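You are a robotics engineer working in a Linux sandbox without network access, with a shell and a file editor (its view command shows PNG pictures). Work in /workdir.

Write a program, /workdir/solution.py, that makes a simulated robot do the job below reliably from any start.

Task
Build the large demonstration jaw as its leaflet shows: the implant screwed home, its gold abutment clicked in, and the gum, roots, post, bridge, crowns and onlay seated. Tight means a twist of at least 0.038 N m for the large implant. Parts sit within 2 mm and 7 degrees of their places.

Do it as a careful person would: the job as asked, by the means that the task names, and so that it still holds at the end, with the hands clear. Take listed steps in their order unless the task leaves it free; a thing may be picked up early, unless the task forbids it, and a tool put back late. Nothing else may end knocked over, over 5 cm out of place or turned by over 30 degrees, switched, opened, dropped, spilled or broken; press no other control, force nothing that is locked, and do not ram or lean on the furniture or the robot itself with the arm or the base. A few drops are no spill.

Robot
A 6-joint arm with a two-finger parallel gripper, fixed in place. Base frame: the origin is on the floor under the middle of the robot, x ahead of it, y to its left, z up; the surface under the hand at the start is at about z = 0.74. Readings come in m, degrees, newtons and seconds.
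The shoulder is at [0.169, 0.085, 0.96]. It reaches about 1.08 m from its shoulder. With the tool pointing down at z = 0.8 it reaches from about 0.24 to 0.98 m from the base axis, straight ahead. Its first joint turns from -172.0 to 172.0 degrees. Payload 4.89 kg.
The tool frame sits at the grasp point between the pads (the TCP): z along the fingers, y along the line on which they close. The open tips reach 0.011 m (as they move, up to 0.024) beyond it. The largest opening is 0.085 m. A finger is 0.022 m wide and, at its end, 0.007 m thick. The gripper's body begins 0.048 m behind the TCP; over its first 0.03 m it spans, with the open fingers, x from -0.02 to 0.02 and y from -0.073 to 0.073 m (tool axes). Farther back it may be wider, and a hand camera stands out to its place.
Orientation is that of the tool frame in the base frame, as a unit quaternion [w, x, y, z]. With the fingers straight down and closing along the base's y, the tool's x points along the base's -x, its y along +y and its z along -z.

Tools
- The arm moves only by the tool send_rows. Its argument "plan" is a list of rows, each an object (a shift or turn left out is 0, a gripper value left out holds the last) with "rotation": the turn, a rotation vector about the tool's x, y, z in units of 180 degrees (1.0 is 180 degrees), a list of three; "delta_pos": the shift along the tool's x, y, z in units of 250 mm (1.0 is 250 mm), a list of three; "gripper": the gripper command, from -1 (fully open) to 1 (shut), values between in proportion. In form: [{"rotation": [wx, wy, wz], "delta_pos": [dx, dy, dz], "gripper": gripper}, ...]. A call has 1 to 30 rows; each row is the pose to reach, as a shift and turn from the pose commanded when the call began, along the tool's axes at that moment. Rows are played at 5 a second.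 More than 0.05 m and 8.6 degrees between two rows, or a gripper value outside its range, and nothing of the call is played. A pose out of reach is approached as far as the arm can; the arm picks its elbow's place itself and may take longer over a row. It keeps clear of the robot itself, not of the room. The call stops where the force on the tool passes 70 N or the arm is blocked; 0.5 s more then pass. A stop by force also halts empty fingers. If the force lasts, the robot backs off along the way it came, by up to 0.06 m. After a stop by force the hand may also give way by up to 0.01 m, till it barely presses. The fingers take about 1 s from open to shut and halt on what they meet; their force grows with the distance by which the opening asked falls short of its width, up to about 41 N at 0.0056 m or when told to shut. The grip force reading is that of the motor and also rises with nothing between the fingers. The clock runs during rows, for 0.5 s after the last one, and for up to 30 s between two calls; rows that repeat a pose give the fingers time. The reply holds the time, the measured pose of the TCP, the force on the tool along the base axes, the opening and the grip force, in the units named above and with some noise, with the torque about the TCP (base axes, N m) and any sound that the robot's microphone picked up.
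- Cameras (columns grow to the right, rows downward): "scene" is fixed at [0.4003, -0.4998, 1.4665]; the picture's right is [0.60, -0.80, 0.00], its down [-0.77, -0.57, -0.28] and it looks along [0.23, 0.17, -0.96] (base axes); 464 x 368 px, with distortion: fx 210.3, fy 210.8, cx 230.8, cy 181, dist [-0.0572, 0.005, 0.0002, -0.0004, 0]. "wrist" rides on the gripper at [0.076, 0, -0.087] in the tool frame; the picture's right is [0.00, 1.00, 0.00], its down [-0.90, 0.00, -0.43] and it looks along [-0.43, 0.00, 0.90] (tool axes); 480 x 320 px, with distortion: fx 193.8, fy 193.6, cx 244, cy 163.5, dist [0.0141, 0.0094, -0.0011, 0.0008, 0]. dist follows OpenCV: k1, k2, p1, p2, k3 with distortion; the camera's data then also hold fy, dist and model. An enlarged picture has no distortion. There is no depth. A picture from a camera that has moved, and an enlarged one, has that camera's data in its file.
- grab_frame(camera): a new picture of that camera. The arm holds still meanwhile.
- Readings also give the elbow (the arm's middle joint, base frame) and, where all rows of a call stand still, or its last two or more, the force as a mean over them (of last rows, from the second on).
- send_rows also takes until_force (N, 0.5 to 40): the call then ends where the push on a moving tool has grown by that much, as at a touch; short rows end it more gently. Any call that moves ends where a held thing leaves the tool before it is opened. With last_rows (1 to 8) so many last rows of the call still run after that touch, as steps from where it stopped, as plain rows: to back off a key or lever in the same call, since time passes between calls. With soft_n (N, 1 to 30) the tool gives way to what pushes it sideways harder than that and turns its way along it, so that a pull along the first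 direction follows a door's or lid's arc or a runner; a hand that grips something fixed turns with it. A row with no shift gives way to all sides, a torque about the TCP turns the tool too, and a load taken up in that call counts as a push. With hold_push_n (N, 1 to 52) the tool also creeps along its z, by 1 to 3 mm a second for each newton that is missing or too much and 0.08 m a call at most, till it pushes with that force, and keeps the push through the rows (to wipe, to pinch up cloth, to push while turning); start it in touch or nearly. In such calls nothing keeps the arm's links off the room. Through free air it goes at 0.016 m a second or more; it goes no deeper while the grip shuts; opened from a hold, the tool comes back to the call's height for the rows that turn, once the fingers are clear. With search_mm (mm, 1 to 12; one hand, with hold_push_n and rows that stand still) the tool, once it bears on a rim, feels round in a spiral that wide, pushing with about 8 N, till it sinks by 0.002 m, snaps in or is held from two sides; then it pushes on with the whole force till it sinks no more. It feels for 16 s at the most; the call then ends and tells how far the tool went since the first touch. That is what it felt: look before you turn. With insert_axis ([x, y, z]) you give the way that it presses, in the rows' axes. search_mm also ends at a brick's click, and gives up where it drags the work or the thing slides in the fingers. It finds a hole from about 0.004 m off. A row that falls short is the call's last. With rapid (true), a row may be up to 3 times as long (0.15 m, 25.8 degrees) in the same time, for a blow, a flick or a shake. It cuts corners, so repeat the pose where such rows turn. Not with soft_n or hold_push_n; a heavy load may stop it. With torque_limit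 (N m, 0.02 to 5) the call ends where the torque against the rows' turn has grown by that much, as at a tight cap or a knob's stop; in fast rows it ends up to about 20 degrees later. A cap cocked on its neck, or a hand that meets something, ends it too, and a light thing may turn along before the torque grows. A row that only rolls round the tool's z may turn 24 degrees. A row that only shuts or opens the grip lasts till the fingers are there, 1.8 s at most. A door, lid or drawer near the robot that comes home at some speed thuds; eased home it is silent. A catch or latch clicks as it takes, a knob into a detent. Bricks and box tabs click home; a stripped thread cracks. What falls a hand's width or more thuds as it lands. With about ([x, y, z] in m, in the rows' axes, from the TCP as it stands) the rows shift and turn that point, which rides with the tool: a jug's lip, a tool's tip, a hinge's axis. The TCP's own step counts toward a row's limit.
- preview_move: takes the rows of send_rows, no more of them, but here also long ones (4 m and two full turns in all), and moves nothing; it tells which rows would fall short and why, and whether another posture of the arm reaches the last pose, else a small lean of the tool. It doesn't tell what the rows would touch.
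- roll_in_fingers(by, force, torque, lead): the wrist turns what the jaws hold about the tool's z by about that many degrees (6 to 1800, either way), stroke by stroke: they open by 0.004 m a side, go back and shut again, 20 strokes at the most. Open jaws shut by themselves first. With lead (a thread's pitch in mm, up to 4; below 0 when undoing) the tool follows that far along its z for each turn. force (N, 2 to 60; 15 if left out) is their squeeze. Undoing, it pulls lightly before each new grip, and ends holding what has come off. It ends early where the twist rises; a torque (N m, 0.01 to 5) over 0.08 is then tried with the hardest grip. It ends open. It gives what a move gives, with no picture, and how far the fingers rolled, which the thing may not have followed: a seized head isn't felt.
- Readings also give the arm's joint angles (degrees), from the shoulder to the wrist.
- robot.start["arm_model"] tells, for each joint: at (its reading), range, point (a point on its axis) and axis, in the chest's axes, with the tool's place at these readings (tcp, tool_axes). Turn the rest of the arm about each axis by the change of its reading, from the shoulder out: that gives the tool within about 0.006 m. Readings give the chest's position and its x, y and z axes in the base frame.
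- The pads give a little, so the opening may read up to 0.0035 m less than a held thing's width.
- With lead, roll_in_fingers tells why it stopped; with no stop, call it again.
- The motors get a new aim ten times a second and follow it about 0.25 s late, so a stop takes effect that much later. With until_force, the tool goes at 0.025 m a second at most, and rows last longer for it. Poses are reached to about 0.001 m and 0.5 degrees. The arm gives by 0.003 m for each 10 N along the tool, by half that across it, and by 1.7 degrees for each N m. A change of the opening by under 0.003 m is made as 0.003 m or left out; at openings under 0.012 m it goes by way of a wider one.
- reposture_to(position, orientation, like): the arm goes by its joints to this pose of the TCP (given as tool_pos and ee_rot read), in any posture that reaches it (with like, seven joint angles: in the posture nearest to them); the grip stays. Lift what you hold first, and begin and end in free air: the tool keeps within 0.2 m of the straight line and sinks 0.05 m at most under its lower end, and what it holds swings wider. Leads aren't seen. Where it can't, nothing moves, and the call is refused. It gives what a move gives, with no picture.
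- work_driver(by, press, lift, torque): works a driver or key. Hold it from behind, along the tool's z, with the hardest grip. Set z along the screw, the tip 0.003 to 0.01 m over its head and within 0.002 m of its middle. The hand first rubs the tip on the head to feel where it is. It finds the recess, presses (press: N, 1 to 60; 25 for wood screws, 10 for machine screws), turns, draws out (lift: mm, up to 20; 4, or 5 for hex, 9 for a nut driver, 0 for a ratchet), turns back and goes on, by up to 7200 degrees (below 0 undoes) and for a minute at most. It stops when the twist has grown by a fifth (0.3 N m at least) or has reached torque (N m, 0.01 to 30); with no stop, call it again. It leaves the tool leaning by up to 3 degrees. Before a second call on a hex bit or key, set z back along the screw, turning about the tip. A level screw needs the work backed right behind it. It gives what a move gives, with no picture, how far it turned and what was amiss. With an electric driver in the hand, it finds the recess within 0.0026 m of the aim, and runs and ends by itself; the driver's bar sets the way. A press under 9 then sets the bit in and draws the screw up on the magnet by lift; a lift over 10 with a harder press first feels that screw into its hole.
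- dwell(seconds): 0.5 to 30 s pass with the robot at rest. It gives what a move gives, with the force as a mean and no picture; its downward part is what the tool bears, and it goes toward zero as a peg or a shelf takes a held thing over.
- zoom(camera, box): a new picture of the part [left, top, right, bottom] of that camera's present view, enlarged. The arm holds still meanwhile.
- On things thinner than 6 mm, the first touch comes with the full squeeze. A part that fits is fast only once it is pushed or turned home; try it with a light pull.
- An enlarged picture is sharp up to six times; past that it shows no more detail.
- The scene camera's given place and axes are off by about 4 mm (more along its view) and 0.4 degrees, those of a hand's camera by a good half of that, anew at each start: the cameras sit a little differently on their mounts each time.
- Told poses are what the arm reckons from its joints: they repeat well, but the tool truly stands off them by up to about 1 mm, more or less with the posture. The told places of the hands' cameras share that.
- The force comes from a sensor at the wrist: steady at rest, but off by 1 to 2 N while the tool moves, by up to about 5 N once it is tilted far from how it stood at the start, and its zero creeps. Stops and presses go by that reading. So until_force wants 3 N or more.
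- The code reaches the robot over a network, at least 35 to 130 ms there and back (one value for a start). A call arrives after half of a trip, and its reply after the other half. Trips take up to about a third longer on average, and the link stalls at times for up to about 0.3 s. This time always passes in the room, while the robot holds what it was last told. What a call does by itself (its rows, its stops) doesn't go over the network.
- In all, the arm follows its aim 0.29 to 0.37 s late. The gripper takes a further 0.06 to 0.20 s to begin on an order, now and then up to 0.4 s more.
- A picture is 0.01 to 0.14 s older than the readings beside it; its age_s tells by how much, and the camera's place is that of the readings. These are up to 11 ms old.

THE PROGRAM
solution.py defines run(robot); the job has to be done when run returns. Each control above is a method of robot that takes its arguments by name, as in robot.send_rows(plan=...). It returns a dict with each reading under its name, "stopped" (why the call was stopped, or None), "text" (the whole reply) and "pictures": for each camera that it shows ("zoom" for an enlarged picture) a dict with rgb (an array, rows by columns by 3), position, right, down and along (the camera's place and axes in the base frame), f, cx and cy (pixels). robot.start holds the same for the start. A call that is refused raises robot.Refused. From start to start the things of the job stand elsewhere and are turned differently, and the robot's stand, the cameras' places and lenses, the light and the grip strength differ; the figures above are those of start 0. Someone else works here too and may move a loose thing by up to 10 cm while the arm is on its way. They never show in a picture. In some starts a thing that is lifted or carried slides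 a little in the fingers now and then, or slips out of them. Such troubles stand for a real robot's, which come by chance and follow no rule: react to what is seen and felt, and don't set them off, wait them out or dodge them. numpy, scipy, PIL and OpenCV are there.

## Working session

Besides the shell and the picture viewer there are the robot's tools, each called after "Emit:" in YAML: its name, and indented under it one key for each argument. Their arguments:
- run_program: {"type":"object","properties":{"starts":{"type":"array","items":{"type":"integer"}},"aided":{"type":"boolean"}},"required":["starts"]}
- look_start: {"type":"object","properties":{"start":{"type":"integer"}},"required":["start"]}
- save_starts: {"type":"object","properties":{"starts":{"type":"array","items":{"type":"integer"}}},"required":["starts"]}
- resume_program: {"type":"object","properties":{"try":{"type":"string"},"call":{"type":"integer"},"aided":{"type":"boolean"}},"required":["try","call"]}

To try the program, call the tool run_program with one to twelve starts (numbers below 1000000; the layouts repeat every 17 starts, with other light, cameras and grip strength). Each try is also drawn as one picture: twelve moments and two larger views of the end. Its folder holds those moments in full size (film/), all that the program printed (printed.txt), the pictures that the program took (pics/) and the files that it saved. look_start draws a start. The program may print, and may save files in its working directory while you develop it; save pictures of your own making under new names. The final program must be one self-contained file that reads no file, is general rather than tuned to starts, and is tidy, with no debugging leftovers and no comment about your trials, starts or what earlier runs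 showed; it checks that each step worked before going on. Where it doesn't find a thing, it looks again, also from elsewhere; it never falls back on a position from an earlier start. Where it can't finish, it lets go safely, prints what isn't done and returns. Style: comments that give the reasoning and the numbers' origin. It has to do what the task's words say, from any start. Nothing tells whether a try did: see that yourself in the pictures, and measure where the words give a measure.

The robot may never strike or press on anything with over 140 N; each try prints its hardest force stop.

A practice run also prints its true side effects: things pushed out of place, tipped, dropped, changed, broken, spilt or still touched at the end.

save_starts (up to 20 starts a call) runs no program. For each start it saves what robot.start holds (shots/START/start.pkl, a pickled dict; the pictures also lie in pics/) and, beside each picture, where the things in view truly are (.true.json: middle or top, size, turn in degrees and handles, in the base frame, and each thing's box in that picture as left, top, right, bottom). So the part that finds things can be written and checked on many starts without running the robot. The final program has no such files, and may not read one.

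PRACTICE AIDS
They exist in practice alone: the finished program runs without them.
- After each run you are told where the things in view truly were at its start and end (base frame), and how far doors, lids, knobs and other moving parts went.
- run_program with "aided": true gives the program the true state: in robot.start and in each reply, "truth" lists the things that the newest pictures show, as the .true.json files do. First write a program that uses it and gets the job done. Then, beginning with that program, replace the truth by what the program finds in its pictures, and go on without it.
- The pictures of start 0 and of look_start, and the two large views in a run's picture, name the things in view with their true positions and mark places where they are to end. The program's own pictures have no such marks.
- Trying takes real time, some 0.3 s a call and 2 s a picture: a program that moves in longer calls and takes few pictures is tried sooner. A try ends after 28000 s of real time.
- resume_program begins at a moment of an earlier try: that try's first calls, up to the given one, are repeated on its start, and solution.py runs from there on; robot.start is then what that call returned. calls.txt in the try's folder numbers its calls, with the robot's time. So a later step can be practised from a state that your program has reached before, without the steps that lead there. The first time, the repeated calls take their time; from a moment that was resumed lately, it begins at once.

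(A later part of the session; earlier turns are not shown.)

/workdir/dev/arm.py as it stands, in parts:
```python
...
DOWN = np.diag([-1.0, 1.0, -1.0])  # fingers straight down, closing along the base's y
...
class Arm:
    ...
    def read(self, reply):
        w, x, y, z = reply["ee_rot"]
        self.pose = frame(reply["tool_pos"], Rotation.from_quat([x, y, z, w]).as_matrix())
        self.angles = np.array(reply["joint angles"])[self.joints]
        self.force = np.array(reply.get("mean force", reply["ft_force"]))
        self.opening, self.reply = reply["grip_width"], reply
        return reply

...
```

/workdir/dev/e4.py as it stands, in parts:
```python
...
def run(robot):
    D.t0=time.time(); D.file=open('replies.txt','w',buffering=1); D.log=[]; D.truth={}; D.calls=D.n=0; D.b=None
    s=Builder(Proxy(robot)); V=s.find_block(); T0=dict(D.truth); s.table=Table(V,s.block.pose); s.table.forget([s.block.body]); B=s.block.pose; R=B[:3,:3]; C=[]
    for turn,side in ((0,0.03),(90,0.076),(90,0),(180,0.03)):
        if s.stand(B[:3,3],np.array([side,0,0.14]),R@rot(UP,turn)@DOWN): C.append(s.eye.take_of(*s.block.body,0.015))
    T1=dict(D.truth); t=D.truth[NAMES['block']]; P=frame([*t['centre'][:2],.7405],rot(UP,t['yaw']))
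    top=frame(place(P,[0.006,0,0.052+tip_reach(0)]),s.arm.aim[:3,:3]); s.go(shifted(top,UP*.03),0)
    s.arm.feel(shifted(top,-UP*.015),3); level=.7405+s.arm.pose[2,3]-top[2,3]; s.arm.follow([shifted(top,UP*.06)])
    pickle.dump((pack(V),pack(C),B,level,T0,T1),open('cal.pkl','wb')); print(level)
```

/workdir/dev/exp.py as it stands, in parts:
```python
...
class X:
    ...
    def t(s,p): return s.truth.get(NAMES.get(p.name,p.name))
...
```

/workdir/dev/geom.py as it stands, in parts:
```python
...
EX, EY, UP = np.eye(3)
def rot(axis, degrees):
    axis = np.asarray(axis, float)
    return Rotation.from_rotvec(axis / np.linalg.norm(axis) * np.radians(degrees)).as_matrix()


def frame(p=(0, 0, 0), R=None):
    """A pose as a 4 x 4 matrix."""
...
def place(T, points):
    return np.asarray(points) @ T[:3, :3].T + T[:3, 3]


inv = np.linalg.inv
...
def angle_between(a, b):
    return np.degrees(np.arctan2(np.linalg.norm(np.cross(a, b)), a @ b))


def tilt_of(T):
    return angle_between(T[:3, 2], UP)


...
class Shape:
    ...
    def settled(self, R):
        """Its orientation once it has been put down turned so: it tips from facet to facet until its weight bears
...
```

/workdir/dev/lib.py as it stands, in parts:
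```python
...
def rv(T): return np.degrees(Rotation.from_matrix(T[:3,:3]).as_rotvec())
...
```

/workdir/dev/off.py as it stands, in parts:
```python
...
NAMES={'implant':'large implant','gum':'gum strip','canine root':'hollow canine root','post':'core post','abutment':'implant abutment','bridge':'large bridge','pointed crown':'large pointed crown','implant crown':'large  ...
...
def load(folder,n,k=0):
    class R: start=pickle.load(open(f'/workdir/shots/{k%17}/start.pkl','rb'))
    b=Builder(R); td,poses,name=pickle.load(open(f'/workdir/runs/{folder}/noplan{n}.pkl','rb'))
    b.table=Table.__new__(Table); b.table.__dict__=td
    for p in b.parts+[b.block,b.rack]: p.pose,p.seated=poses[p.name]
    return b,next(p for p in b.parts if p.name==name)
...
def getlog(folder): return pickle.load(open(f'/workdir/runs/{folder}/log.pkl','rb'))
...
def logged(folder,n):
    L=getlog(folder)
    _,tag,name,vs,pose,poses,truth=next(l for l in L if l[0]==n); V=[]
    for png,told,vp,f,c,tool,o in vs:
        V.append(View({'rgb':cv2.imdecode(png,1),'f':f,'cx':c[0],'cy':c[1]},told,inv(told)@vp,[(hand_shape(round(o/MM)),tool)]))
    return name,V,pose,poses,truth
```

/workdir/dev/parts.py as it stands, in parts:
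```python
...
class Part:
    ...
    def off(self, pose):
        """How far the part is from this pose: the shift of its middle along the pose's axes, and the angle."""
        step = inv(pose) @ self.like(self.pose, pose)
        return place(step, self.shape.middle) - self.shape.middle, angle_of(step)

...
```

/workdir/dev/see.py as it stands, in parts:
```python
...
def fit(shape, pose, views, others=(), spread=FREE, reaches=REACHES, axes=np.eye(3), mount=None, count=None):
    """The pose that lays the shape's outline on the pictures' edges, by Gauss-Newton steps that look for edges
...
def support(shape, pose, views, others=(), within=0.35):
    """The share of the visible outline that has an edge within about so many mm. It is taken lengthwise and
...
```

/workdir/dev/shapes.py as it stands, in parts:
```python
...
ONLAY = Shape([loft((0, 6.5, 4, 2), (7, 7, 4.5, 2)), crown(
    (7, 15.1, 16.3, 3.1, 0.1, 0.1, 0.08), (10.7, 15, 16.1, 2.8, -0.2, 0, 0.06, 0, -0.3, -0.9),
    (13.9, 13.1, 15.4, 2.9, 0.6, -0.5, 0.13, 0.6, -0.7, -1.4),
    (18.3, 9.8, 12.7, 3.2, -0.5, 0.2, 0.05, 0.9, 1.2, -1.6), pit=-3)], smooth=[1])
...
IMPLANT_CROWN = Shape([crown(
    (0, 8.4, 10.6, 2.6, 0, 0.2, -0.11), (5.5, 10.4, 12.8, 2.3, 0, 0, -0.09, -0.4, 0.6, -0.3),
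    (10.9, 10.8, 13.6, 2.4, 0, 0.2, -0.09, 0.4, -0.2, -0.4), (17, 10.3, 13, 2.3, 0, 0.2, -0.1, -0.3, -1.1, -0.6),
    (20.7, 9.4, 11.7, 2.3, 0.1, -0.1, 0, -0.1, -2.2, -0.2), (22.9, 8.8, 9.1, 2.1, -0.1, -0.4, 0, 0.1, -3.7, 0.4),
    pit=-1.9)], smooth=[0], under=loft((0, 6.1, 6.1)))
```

View /workdir/m1.png

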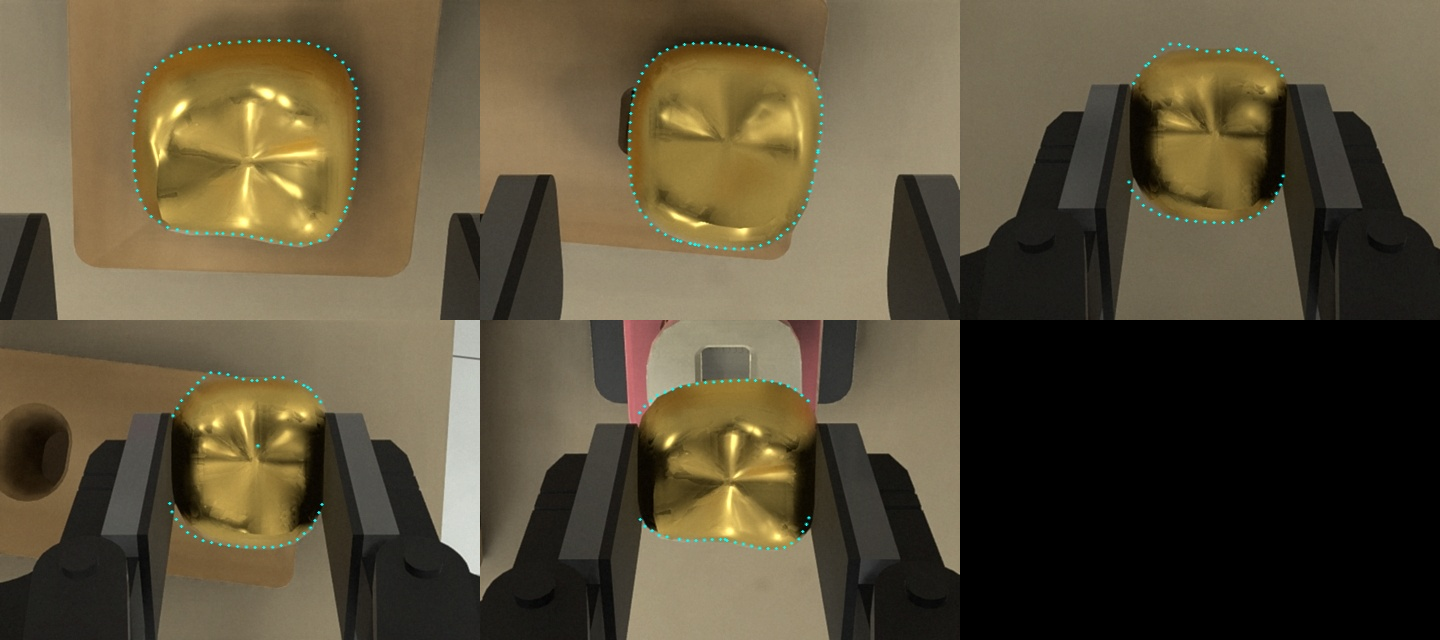

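```bash
cd /workdir/runs; export OMP_NUM_THREADS=1 OPENBLAS_NUM_THREADS=1; for d in 02[0-9]_* 031_*; do [ -f $d/replies.txt ] || continue; grep -H "held thing left" $d/replies.txt | head -3 | while read l; do n=$(echo $l | cut -d: -f2 | cut -d' ' -f1); echo "$(echo $l | cut -c1-95 | sed 's/replies.txt//; s/F \[.*//')"; done; done | grep -v "^028\|^029" | head -30; ls -d 02[0-9]_* 031_* | wc -l
cat > /tmp/t1.py <<'E'
exec(open('/workdir/dev/lib.py').read())
for n in (76,77):
    name,V,pose,poses,truth=logged('031_start83',n); tool=V[0].blockers[0][1]; t=truth[NAMES[name]]
    print('tool lean',angle_between(tool[:3,2],-UP),t['tilt'],t['yaw'], 'logged',(place(inv(tool),place(pose,ONLAY.middle))*1000),rv(inv(tool)@pose@frame(R=DOWN)), 'true mid',place(inv(tool),t['centre'])*1000)
    res=[]
    for ax in np.random.default_rng(0).normal(size=(30,3)):
        R=rot(ax,8)@rot(UP,t['yaw']); P=frame(np.array(t['centre'])-R@ONLAY.middle,R)
        P=fit(ONLAY,P,V,(),(1,1,1,10,10,10)); res.append((support(ONLAY,P,V),P))
    for s,P in sorted(res,key=first)[::-1][:3]: print('  %.2f'%s,'tilt %.0f'%tilt_of(P),(place(P,ONLAY.middle)-t['centre'])*1000,'in tool: axis',tool[:3,:3].T@P[:3,2],'x',tool[:3,:3].T@P[:3,0],place(inv(tool),place(P,ONLAY.middle))*1000)
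name,V,pose,poses,truth=logged('031_start83',75); tool=V[0].blockers[0][1]; print('before: axis',tool[:3,:3].T@pose[:3,2],'x',tool[:3,:3].T@pose[:3,0])
E
python /tmp/t1.py
```

```text
026_start26/:313 send_rows 16 {'until_force': 5} [ 663.2 -215.4 809.5] 
026_start27/:439 send_rows 30 {} [ 706.4 -556.5 842.7] 
027_start33/:511 send_rows 2 {'until_force': 4} [ 685.4 -404.4 861.8] 
027_start35/:403 send_rows 3 {} [ 579.8 -154.6 787.9] 
027_start38/:505 send_rows 16 {'until_force': 5} [ 659.4 -355.9 811.8] 
031_start83/:397 send_rows 13 {'until_force': 5} [ 470.8 -689.9 836.4] 
68
tool lean 27.286664108464265 7 -88.0 logged [ 2.57  0.26 17.77] [ 46.66 -51.14 -75.24] true mid [-0.66  0.99 20.59]
  0.81 tilt 7 [ 0.34  0.13 -0.1 ] in tool: axis [ 0.54 -0.07 -0.84] x [ 0.03  1.   -0.06] [-0.39  0.89 20.84]
  0.80 tilt 6 [ 0.4  -0.04  0.13] in tool: axis [ 0.55  0.01 -0.84] x [0.   1.   0.01] [-0.25  1.07 20.65]
  0.80 tilt 7 [ 0.33  0.14 -0.05] in tool: axis [ 0.54 -0.08 -0.84] x [ 0.04  1.   -0.08] [-0.38  0.88 20.79]
tool lean 36.78875986040057 9 -85.0 logged [ 2.69  0.35 17.89] [ 47.03 -51.64 -75.29] true mid [-0.72  0.29 20.94]
  0.72 tilt 7 [ 0.91 -0.53  0.55] in tool: axis [ 0.69 -0.03 -0.72] x [ 0.01  1.   -0.03] [ 0.28  0.92 21.  ]
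  0.72 tilt 6 [ 0.92 -0.53  0.52] in tool: axis [ 0.68 -0.01 -0.73] x [-0.    1.   -0.02] [ 0.27  0.92 21.02]
  0.71 tilt 7 [ 0.91 -0.52  0.53] in tool: axis [ 0.69 -0.02 -0.73] x [ 0.    1.   -0.02] [ 0.27  0.91 21.01]
before: axis [ 0.45 -0.01 -0.89] x [-0.06  1.   -0.05]
```

```bash
cd /workdir/dev; grep -B14 -A3 -m1 "MOVED drilled" ../runs/031_start67/printed.txt | cut -c1-170; awk '$1>=140 && $1<=158' ../runs/031_start67/replies.txt | cut -c1-130; echo; grep -h "MOVED" ../runs/02[4-7]_*/printed.txt ../runs/031_*/printed.txt | cut -c1-110; cat t_grip.py
```

```text
  sight block ['62'] [ 0.  -0.1 -0. ]
   ## 115 roll_in_fingers the twist at the wrist rose to the torque asked for [] []
   ## 118 send_rows stopped in row 4: the torque grew by the amount asked; the commanded pose is now the measured one [] []
 inspect implant ['75/75'] seat [-0.4 -0.1 -0.1] 0.8 err [-0.5 -0.2 -0.2] yaw 172 tilt 0/1 call 127
== implant True call 127 t 315 real 624
 inspect gum ['65/65', '38/39'] [ -8.7 112.6   5.5] err [-0.9 -0.9  0.8] yaw -0 tilt 0/1 call 133
  glance gum ['63'] [-0.1 -0.  -0. ] 0.03
  hold 45.9 of 45.2 lean 1 call 138
  glance block ['71'] [-0.3  0.2  0. ] 0.16
  in hand ['60/67'] [-0.4  0.2  1.1] [-0.1 -0.3 -0.2] err [-0.3 -1.3  0. ] yaw -1 tilt 1/0
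  lower True [ 0.3 -0.1  0.1] short 0.0 [-0.1  0.4  0.1] call 146
  sight block ['75'] [-0.1 -0.3 -0. ]
 inspect gum ['58/59', '35/34'] seat [-0.6  0.3  0.5] 0.8 err [-0.6  0.3  0.5] yaw -0 tilt 0/1 call 155
== gum True call 155 t 354 real 657
   ## MOVED drilled molar [-59. -17. -15.] tilt 82 call 156
 inspect canine root ['77/77'] [141.5 -60.8  23.6] err [-0.3 -1.   0.9] yaw -0 tilt 0/0 call 161
  glance canine root ['81'] [0.1 0.4 0. ] 0.07
  hold 19.0 of 19.7 lean 1 call 167
140 send_rows 3 {} [ 797.1 -466.7  885. ] F [-0.1, -0.1, -0.8] M [0.01, -0.02, -0.01] w 45.9 
141 send_rows 4 {} [ 754.1 -475.7  884. ] F [-0.4, 0.2, -0.8] M [-0.04, -0.07, 0.01] w 45.9 
143 send_rows 6 {} [ 684.4 -475.8  883.5] F [-0.3, 0.2, -1.2] M [-0.03, -0.07, 0.01] w 45.9 
145 send_rows 4 {'until_force': 4} [ 683.7 -474.7  874.3] F [-0.4, -0.4, -0.5] M [0.04, -0.07, 0.01] w 45.9 
146 send_rows 16 {'until_force': 4} [ 683.9 -475.2  816.5] F [-0.1, 0.4, 0.1] M [0.0, -0.02, 0.0] w 45.9 stopped in row 16: the fo
148 send_rows 3 {} [ 684.  -475.2  816.6] F [-0.1, 0.6, 0.0] M [-0.08, -0.05, 0.01] w 56.4 
149 send_rows 2 {} [ 684.2 -475.   836.5] F [-0.5, 0.7, -0.8] M [-0.09, -0.08, -0.02] w 56.4 
150 send_rows 4 {} [ 684.3 -551.6  856.8] F [0.3, 0.4, -0.7] M [-0.06, 0.03, -0.01] w 85.3 
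152 send_rows 5 {} [ 594.2 -515.4  856.7] F [-0.7, -0.3, 0.3] M [0.05, -0.12, -0.01] w 85.3 
154 send_rows 4 {} [ 684.6 -445.5  857. ] F [0.1, -0.2, 0.5] M [0.0, -0.01, 0.0] w 85.3 
156 send_rows 9 {} [ 665.  -680.3  823.5] F [0.4, -0.2, 0.1] M [0.01, 0.03, -0.01] w 85.3 
158 send_rows 5 {} [ 570.2 -700.   822.9] F [0.2, -0.4, -0.7] M [0.06, 0.02, 0.0] w 85.3 

   ## MOVED demonstration jaw block [18. 43.  0.] tilt 0 call 72
   ## MOVED large bridge [59. -6.  0.] tilt 0 call 364
   ## MOVED large pointed crown [  7. -50.   0.] tilt 0 call 331
   ## MOVED large pointed crown [ 75. -22.   0.] tilt 0 call 356
   ## MOVED large pointed crown [ 7. 75.  0.] tilt 0 call 338
   ## MOVED demonstration jaw block [ 23. -67.   0.] tilt 0 call 395
   ## MOVED gum strip [ 24. -68.   0.] tilt 0 call 395
   ## MOVED hollow canine root [ 35. -67.   0.] tilt 1 call 395
   ## MOVED premolar root [ 27. -68.   0.] tilt 0 call 395
   ## MOVED molar root [ 18. -69.   0.] tilt 0 call 395
   ## MOVED drilled molar [ 13. -68.   0.] tilt 0 call 395
   ## MOVED core post [ 35. -68.   0.] tilt 1 call 395
   ## MOVED large implant [ 31. -67.   0.] tilt 0 call 395
   ## MOVED implant abutment [ 31. -67.   0.] tilt 0 call 395
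   ## MOVED demonstration jaw block [ 60. -35.   0.] tilt 0 call 46
   ## MOVED demonstration jaw block [ 11. -67.   0.] tilt 0 call 46
   ## MOVED drilled molar [-59. -17. -15.] tilt 82 call 156
   ## MOVED demonstration jaw block [-24.  79.   0.] tilt 0 call 95
   ## MOVED demonstration jaw block [ 7. 30.  0.] tilt 0 call 74
exec(open('/workdir/dev/off.py').read())
import glob
class R: start=pickle.load(open(f'/workdir/shots/0/start.pkl','rb'))
rng=np.random.default_rng(0); n=bad=0; t0=time.time()
for folder in sys.argv[2:]:
    L=pickle.load(open(f'{folder}/log.pkl','rb'))
    for k,tag,name,vs,pose,poses,truth in L:
        if tag!='held': continue
        png,told,vp,f,c,tool,o=vs[0]
        v=View({'rgb':cv2.imdecode(png,1),'f':f,'cx':c[0],'cy':c[1]},told,inv(told)@vp,[(hand_shape(round(o/MM)),tool)])
        b=Builder(R); b.held=p=next(p for p in b.parts if p.name==name); b.arm.pose=tool; b.arm.opening=o; b.grip=inv(tool)@pose; b.eye.take_of=lambda *a:v
        turn=slide=0
        if sys.argv[1]=='p':
            turn=rng.uniform(-30,30); slide=rng.uniform(0,.004); b.grip=inv(tool)@shifted(tool@b.swung(turn),UP*slide)
        b.measure_grip(); T=tool@b.grip; t=truth[NAMES.get(name,name)]; n+=1
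        d=np.linalg.norm(place(T-pose,p.shape.middle))*1000; a=angle_between(T[:3,2],pose[:3,2])
        if d>1.2 or a>3: bad+=1; print(folder[-11:],k,name,'turn %.0f: moved %.1f mm %.0f deg'%(turn,d,a),'%.2f->%.2f'%(support(p.shape,pose,[v]),support(p.shape,T,[v])),'err',(place(T,p.shape.middle)-t['centre'])*1000,'tilt %s/%.0f'%(t['tilt'],tilt_of(T)),flush=True)
print(n,bad,'%.0fs'%(time.time()-t0))
```

```bash
cd /workdir/runs/031_start67; ls pics | grep png | wc -l; ls pics | grep png | sed -n '1,3p;95,150p' | tr '\n' ' '; echo; sed -n '150,158p' calls.txt; ls film; python - <<'E'
import pickle
L=pickle.load(open('log.pkl','rb'))
for l in L[:22]: print(l[0],l[1],l[2],l[6]['drilled molar']['centre'],l[6]['drilled molar']['tilt'])
E
```

```text
217
000_scene.png 000_wrist.png 001_zoom.png 272_zoom.png 274_zoom.png 276_zoom.png 280_zoom.png 281_zoom.png 283_zoom.png 284_zoom.png 286_zoom.png 287_zoom.png 289_zoom.png 290_zoom.png 292_zoom.png 293_zoom.png 295_zoom.png 296_zoom.png 298_zoom.png 299_zoom.png 301_zoom.png 302_zoom.png 304_zoom.png 305_zoom.png 307_zoom.png 308_zoom.png 311_zoom.png 312_zoom.png 314_zoom.png 315_zoom.png 317_zoom.png 319_zoom.png 321_zoom.png 325_zoom.png 332_zoom.png 339_zoom.png 341_zoom.png 343_zoom.png 347_zoom.png 355_zoom.png 356_zoom.png 360_zoom.png 364_zoom.png 366_zoom.png 368_zoom.png 370_zoom.png 378_zoom.png 379_zoom.png 382_zoom.png 386_zoom.png 388_zoom.png 390_zoom.png 393_zoom.png 395_zoom.png 397_zoom.png 399_zoom.png 406_zoom.png 407_zoom.png 410_zoom.png 
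150 350.7 s send_rows
151 350.8 s zoom
152 352.5 s send_rows
153 352.6 s zoom
154 354.1 s send_rows
155 354.1 s zoom
156 357.3 s send_rows
157 357.4 s zoom
158 359.1 s send_rows
00_0s.png
01_27s.png
02_65s.png
03_124s.png
04_160s.png
05_276s.png
06_354s.png
07_497s.png
08_645s.png
09_805s.png
10_1113s.png
11_1193s.png
1 inspect implant [0.711, -0.635, 0.769] 0
2 glance implant [0.711, -0.635, 0.769] 0
3 held implant [0.711, -0.635, 0.769] 0
4 inspect implant [0.711, -0.635, 0.769] 0
5 glance implant [0.711, -0.635, 0.769] 0
6 glance rack [0.711, -0.635, 0.769] 0
7 held implant [0.711, -0.635, 0.769] 0
8 sight rack [0.711, -0.635, 0.769] 0
9 inspect implant [0.711, -0.635, 0.769] 0
10 glance implant [0.711, -0.635, 0.769] 0
11 glance block [0.711, -0.635, 0.769] 0
12 held implant [0.711, -0.635, 0.769] 0
13 sight block [0.711, -0.635, 0.769] 0
14 inspect implant [0.711, -0.635, 0.769] 0
15 inspect gum [0.711, -0.635, 0.769] 0
16 glance gum [0.711, -0.635, 0.769] 0
17 glance block [0.711, -0.635, 0.769] 0
18 held gum [0.711, -0.635, 0.769] 0
19 sight block [0.711, -0.635, 0.769] 0
20 inspect gum [0.711, -0.635, 0.769] 0
21 inspect canine root [0.652, -0.652, 0.754] 82
22 glance canine root [0.652, -0.652, 0.754] 82
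```

```bash
cd /workdir/runs/031_start67; python - <<'E'
import cv2,numpy as np,glob,json
ims=[]
for f in ('film/04_160s.png','film/05_276s.png','film/06_354s.png','film/07_497s.png'):
    im=cv2.imread(f); ims.append(cv2.resize(im,(640,int(640*im.shape[0]/im.shape[1]))))
cv2.imwrite('/workdir/m1.png',np.vstack([np.hstack(ims[:2]),np.hstack(ims[2:])]))
E
awk '$1>=70 && $1<=139' replies.txt | cut -c1-125 | sed 's/send_rows//'
```

```text
70  3 {} [ 596.3 -258.8  766. ] F [0.1, 0.3, 0.1] M [-0.05, 0.02, 0.01] w 19.7 
71  3 {} [ 596.2 -258.5  836.6] F [-0.2, 0.5, -0.2] M [-0.08, -0.04, -0.01] w 19.7 
72  6 {} [ 647.7 -177.   823.2] F [0.2, -0.4, 0.3] M [0.05, 0.01, 0.02] w 84.7 
74  4 {} [ 703.2 -255.8  823.1] F [0.0, 0.5, 0.3] M [-0.08, 0.01, 0.0] w 84.7 
76  4 {} [ 590.5 -266.5  823.3] F [-0.2, 0.8, 0.1] M [-0.12, -0.05, 0.0] w 84.7 
78  2 {} [ 590.5 -266.4  838.5] F [0.2, 1.0, -0.1] M [-0.16, 0.02, -0.02] w 84.7 
79  8 {} [ 617.3 -223.3  836.1] F [2.0, -0.9, 3.5] M [0.33, 0.1, -0.15] w 27.9 
81  3 {'until_force': 4} [ 617.3 -223.2  828.8] F [3.4, -0.7, 3.7] M [0.32, 0.24, -0.24] w 27.9 
82  16 {'until_force': 4} [ 617.2 -223.1  768.3] F [2.4, -1.1, 3.8] M [0.38, 0.15, -0.18] w 27.9 
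83  3 {} [ 617.2 -223.1  768.4] F [2.2, -1.2, 4.0] M [0.42, 0.14, -0.19] w 15.0 
84  16 {'until_force': 5} [ 616.8 -222.7  828. ] F [2.6, -1.2, 3.1] M [0.36, 0.18, -0.25] w 15.0 
85  2 {} [ 617.1 -222.8  853.5] F [2.9, -1.0, 3.6] M [0.36, 0.2, -0.24] w 15.0 
86  29 {} [ 560.  -434.9  857.1] F [2.1, 1.2, 5.4] M [0.41, 0.55, -0.26] w 15.0 
89  2 {'until_force': 4} [ 560.1 -435.   857.3] F [1.9, 0.7, 4.7] M [0.4, 0.48, -0.19] w 15.0 
90  15 {'until_force': 4} [ 560.2 -435.3  801.7] F [2.2, 0.8, 5.6] M [0.48, 0.55, -0.24] w 15.0 
92  3 {} [ 560.2 -435.3  801.6] F [2.4, 0.8, 5.8] M [0.47, 0.56, -0.25] w 24.8 
93  2 {} [ 559.5 -435.   843.4] F [2.8, 0.6, 5.0] M [0.42, 0.56, -0.31] w 24.8 
94  16 {} [ 607.8 -517.7  829.2] F [0.9, 0.6, -0.2] M [-0.1, 0.11, 0.01] w 85.3 
96  4 {} [ 511.5 -531.1  829.5] F [-0.4, 1.2, -0.3] M [-0.14, -0.07, -0.01] w 85.3 
98  4 {} [ 554.7 -425.7  829.6] F [-0.3, 0.0, 0.1] M [-0.01, -0.08, 0.0] w 85.3 
100  4 {} [ 570.4 -452.3  835.8] F [-0.2, 0.4, 0.2] M [-0.06, -0.04, 0.0] w 27.5 
102  2 {'until_force': 4} [ 570.4 -452.3  835.8] F [0.0, 0.4, 0.1] M [-0.07, -0.01, 0.0] w 27.5 
103  10 {'until_force': 4} [ 570.3 -452.   803.2] F [0.5, 0.3, -0.4] M [-0.06, 0.05, 0.01] w 27.5 
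104  3 {} [ 570.2 -451.9  803.3] F [0.8, -0.5, 0.1] M [0.06, 0.09, 0.0] w 15.0 
105  17 {'until_force': 5} [ 569.8 -451.6  864.1] F [-0.3, 0.5, -1.1] M [-0.09, -0.05, -0.02] w 15.0 
106  2 {} [ 569.8 -451.8  867.2] F [-0.1, 0.2, -0.6] M [-0.03, -0.02, -0.02] w 15.0 
107  7 {} [ 684.7 -429.2  866.2] F [-0.4, 0.5, -0.3] M [-0.1, -0.07, -0.01] w 15.0 
110  2 {'until_force': 4} [ 684.7 -429.1  867. ] F [0.1, 0.4, -0.8] M [-0.08, 0.0, -0.01] w 15.0 
111  14 {'until_force': 4} [ 684.  -429.5  825.3] F [-0.1, 0.2, 0.5] M [-0.05, -0.01, 0.01] w 15.0 stopped in row 13
112  4 {'until_force': 4} [ 684.  -429.5  825.3] F [0.6, -0.3, 0.5] M [-0.02, 0.01, 0.02] w 15.0 stopped in row 2: t
114 roll_in_fingers 0 {'by': 1200, 'lead': 2, 'torque': 0.06, 'force': 35} [ 683.9 -429.1  820.8] F [0.2, -0.1, -0.5] M [0.0,
115 roll_in_fingers 0 {'by': 200, 'lead': 2, 'torque': 0.06, 'force': 35} [ 684.1 -429.   820.9] F [-0.3, 0.5, 0.1] M [-0.09,
116  1 {} [ 684.1 -429.   820.9] F [-0.2, 0.5, 0.1] M [-0.09, -0.06, -0.02] w 22.8 
117  3 {} [ 684.1 -428.9  820.9] F [-0.2, 0.7, -0.2] M [-0.09, -0.07, -0.01] w 15.0 
118  30 {'torque_limit': 0.07} [ 684.1 -429.   820.9] F [-0.5, -0.6, 0.2] M [0.06, -0.1, -0.04] w 15.0 stopped in ro
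119  4 {} [ 684.1 -429.   820.9] F [0.2, 0.5, -0.7] M [-0.09, 0.01, -0.02] w 15.0 
120  3 {} [ 684.1 -429.   820.9] F [0.0, 0.6, -0.5] M [-0.09, -0.01, -0.02] w 24.8 
121  2 {} [ 684.  -428.8  845.1] F [-0.2, 0.4, -0.1] M [-0.07, -0.05, -0.01] w 24.8 
122  5 {} [ 684.4 -505.5  845.8] F [0.5, -0.1, -0.6] M [0.0, 0.07, -0.01] w 85.3 
124  5 {} [ 594.2 -470.   846. ] F [1.1, -0.5, 0.4] M [0.07, 0.14, 0.0] w 85.3 
126  4 {} [ 684.8 -400.3  845.5] F [0.1, 1.0, 0.4] M [-0.15, -0.01, -0.01] w 85.3 
128  8 {} [ 775.1 -538.9  823.3] F [0.0, -0.2, -0.6] M [0.02, 0.0, 0.0] w 85.3 
130  5 {} [ 713.8 -518.6  823.4] F [0.4, 0.6, -0.7] M [-0.08, 0.03, -0.01] w 85.3 
132  4 {} [ 793.4 -436.4  823.2] F [0.3, -0.4, 0.4] M [0.03, 0.01, 0.01] w 85.3 
134  5 {} [ 797.5 -466.7  831.9] F [0.1, 0.3, 0.2] M [-0.05, 0.02, -0.01] w 58.1 
136  3 {'until_force': 4} [ 797.5 -466.6  824.5] F [-0.1, -0.1, -0.1] M [0.01, -0.03, 0.02] w 58.1 
137  17 {'until_force': 4} [ 797.7 -466.9  764. ] F [-0.3, 0.5, 0.4] M [-0.08, -0.06, 0.01] w 58.1 
138  3 {} [ 797.6 -466.9  764.2] F [0.2, 0.9, 0.4] M [-0.22, -0.05, 0.03] w 45.9 
139  17 {'until_force': 5} [ 797.4 -467.1  824.1] F [0.7, 0.6, -1.3] M [-0.1, 0.07, -0.01] w 45.9 
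```

View /workdir/m1.png

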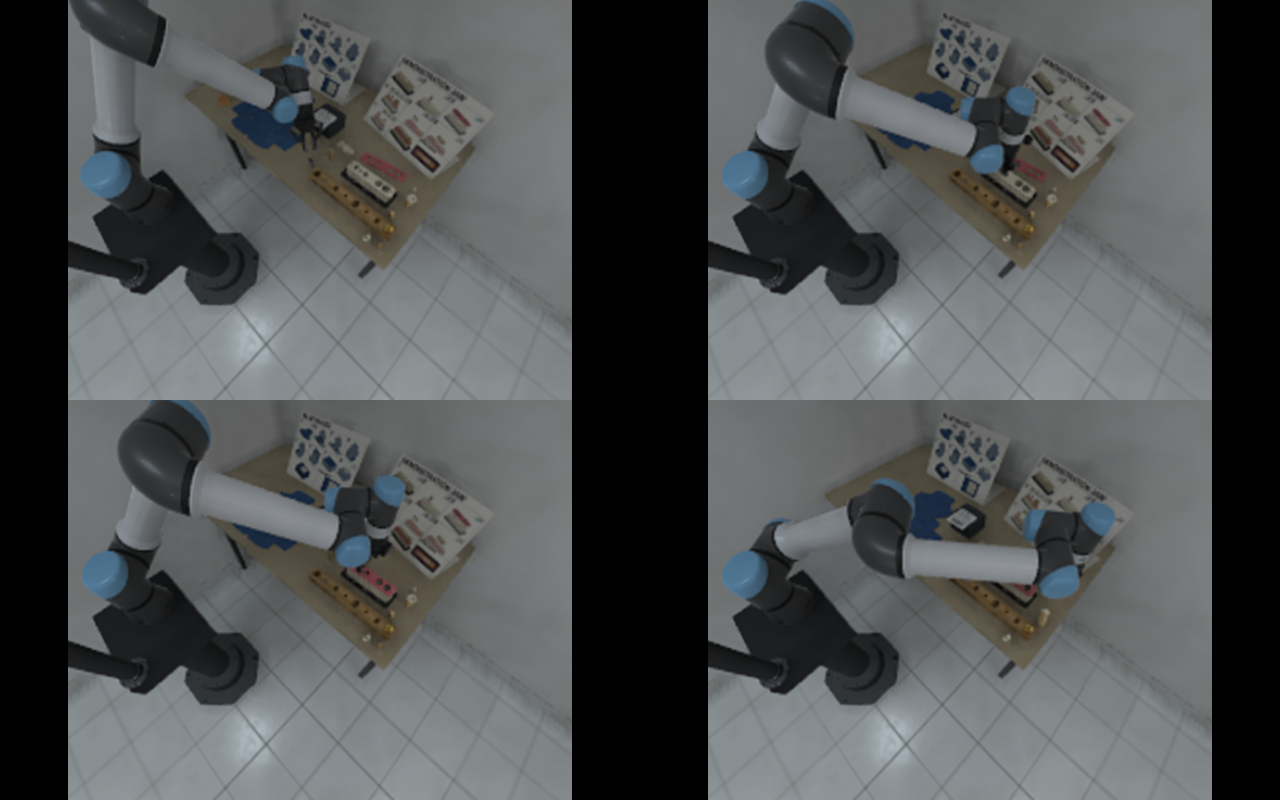

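```bash
cd /workdir/dev; export OMP_NUM_THREADS=1 OPENBLAS_NUM_THREADS=1; grep -E "implant crown|DROP" ../runs/029_start53/printed.txt | sed -E "s/\[('[0-9\/]+'(, )?){3,}\]/[..]/" | grep -v glance | cut -c1-150 | tail -22 | head -16; python - <<'E'
exec(open('/workdir/dev/off.py').read())
for f in ('029_start53','029_start40'):
    L=getlog(f)
    for l in [l for l in L if l[1]=='inspect' and l[2]=='implant crown'][-9:-3]:
        R=l[4][:3,:3]; S=IMPLANT_CROWN.settled(R); print(f,l[0],'tilt %.0f true %s settled %.0f'%(tilt_of(R),l[6][NAMES[l[2]]]['tilt'],tilt_of(S)),R[2],S[2])
E
ls ../runs/029_*/noplan*
```

```text
  plan implant crown (array([52.6, 98.6, 15.8]), '113') 30s
 inspect implant crown [..] [40.2 94.6  9.3] err [ 0.1 -0.2 -1.2] yaw 3 tilt 113/113 call 988
  plan implant crown (array([52.6, 98.7, 15.8]), '113') 27s
 inspect implant crown [..] [40.4 94.1  9.5] err [-0.1 -0.7 -1.1] yaw -0 tilt 113/113 call 1008
  plan implant crown (array([53.4, 99.3, 11.7]), '96') 32s
 inspect implant crown [..] [37.5 93.1  9.5] err [ 0.2 -0.1 -1.1] yaw 1 tilt 113/113 call 1028
  plan implant crown (array([52.6, 98.6, 15.8]), '113') 30s
 inspect implant crown [..] [40.3 94.3  9.4] err [-0.  -0.4 -1.2] yaw 4 tilt 113/113 call 1048
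  plan implant crown (array([52.5, 98.7, 15.8]), '113') 30s
 inspect implant crown [..] [40.6 94.6  9.6] err [-0.6 -0.5 -1. ] yaw -4 tilt 113/113 call 1068
  plan implant crown (array([53.4, 99.2, 11.7]), '96') 29s
 inspect implant crown [..] [38.1 93.4  9.3] err [-0.1 -0.3 -1.2] yaw 2 tilt 113/113 call 1088
  plan implant crown (array([52.5, 98.8, 15.8]), '113') 29s
 inspect implant crown [..] [40.3 94.3  9.5] err [ 0.  -0.4 -1. ] yaw 3 tilt 113/113 call 1108
  plan implant crown (array([52.5, 98.7, 15.7]), '113') 28s
 inspect implant crown [..] [40.3 94.6  9.2] err [ 0.3 -0.3 -1.4] yaw 4 tilt 113/112 call 1128
029_start53 107 tilt 113 true 113 settled 96 [ 0.92 -0.   -0.39] [ 0.99 -0.1  -0.1 ]
029_start53 110 tilt 113 true 113 settled 96 [ 0.92 -0.03 -0.39] [ 0.99 -0.1  -0.1 ]
029_start53 113 tilt 113 true 113 settled 96 [ 0.92 -0.01 -0.39] [ 0.99 -0.1  -0.1 ]
029_start53 116 tilt 113 true 113 settled 96 [ 0.92  0.   -0.39] [ 0.99 -0.1  -0.1 ]
029_start53 119 tilt 113 true 113 settled 96 [ 0.92 -0.05 -0.39] [ 0.99 -0.1  -0.1 ]
029_start53 122 tilt 113 true 113 settled 96 [ 0.92 -0.01 -0.39] [ 0.99 -0.1  -0.1 ]
029_start40 98 tilt 113 true 113 settled 96 [ 0.92 -0.02 -0.39] [ 0.99 -0.1  -0.1 ]
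029_start40 101 tilt 113 true 113 settled 96 [ 0.92  0.   -0.39] [ 0.99 -0.1  -0.1 ]
029_start40 104 tilt 113 true 113 settled 96 [ 0.92 -0.02 -0.39] [ 0.99 -0.1  -0.1 ]
029_start40 107 tilt 113 true 113 settled 96 [ 0.92  0.   -0.39] [ 0.99 -0.1  -0.1 ]
029_start40 110 tilt 113 true 113 settled 96 [ 0.92 -0.   -0.39] [ 0.99 -0.1  -0.1 ]
029_start40 113 tilt 113 true 113 settled 96 [ 0.92 -0.01 -0.39] [ 0.99 -0.1  -0.1 ]
../runs/029_start40/noplan10.pkl
../runs/029_start40/noplan11.pkl
../runs/029_start40/noplan5.pkl
../runs/029_start40/noplan6.pkl
../runs/029_start40/noplan7.pkl
../runs/029_start40/noplan8.pkl
../runs/029_start40/noplan9.pkl
../runs/029_start43/noplan12.pkl
../runs/029_start43/noplan13.pkl
../runs/029_start43/noplan17.pkl
../runs/029_start43/noplan18.pkl
../runs/029_start43/noplan19.pkl
../runs/029_start43/noplan21.pkl
../runs/029_start43/noplan22.pkl
../runs/029_start43/noplan5.pkl
../runs/029_start43/noplan9.pkl
../runs/029_start45/noplan5.pkl
../runs/029_start45/noplan6.pkl
../runs/029_start45/noplan7.pkl
../runs/029_start45/noplan8.pkl
../runs/029_start45/noplan9.pkl
../runs/029_start46/noplan10.pkl
../runs/029_start46/noplan11.pkl
../runs/029_start46/noplan12.pkl
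../runs/029_start46/noplan13.pkl
../runs/029_start46/noplan14.pkl
../runs/029_start46/noplan16.pkl
../runs/029_start46/noplan2.pkl
../runs/029_start46/noplan21.pkl
../runs/029_start46/noplan22.pkl
../runs/029_start46/noplan25.pkl
../runs/029_start46/noplan26.pkl
../runs/029_start46/noplan27.pkl
../runs/029_start46/noplan28.pkl
../runs/029_start46/noplan29.pkl
../runs/029_start46/noplan3.pkl
../runs/029_start46/noplan30.pkl
../runs/029_start46/noplan4.pkl
../runs/029_start46/noplan5.pkl
../runs/029_start46/noplan6.pkl
../runs/029_start46/noplan7.pkl
../runs/029_start46/noplan8.pkl
../runs/029_start46/noplan9.pkl
../runs/029_start49/noplan12.pkl
../runs/029_start49/noplan13.pkl
../runs/029_start49/noplan2.pkl
../runs/029_start49/noplan3.pkl
../runs/029_start49/noplan4.pkl
../runs/029_start49/noplan5.pkl
../runs/029_start49/noplan6.pkl
../runs/029_start49/noplan7.pkl
../runs/029_start49/noplan8.pkl
../runs/029_start49/noplan9.pkl
../runs/029_start53/noplan4.pkl
../runs/029_start53/noplan5.pkl
```

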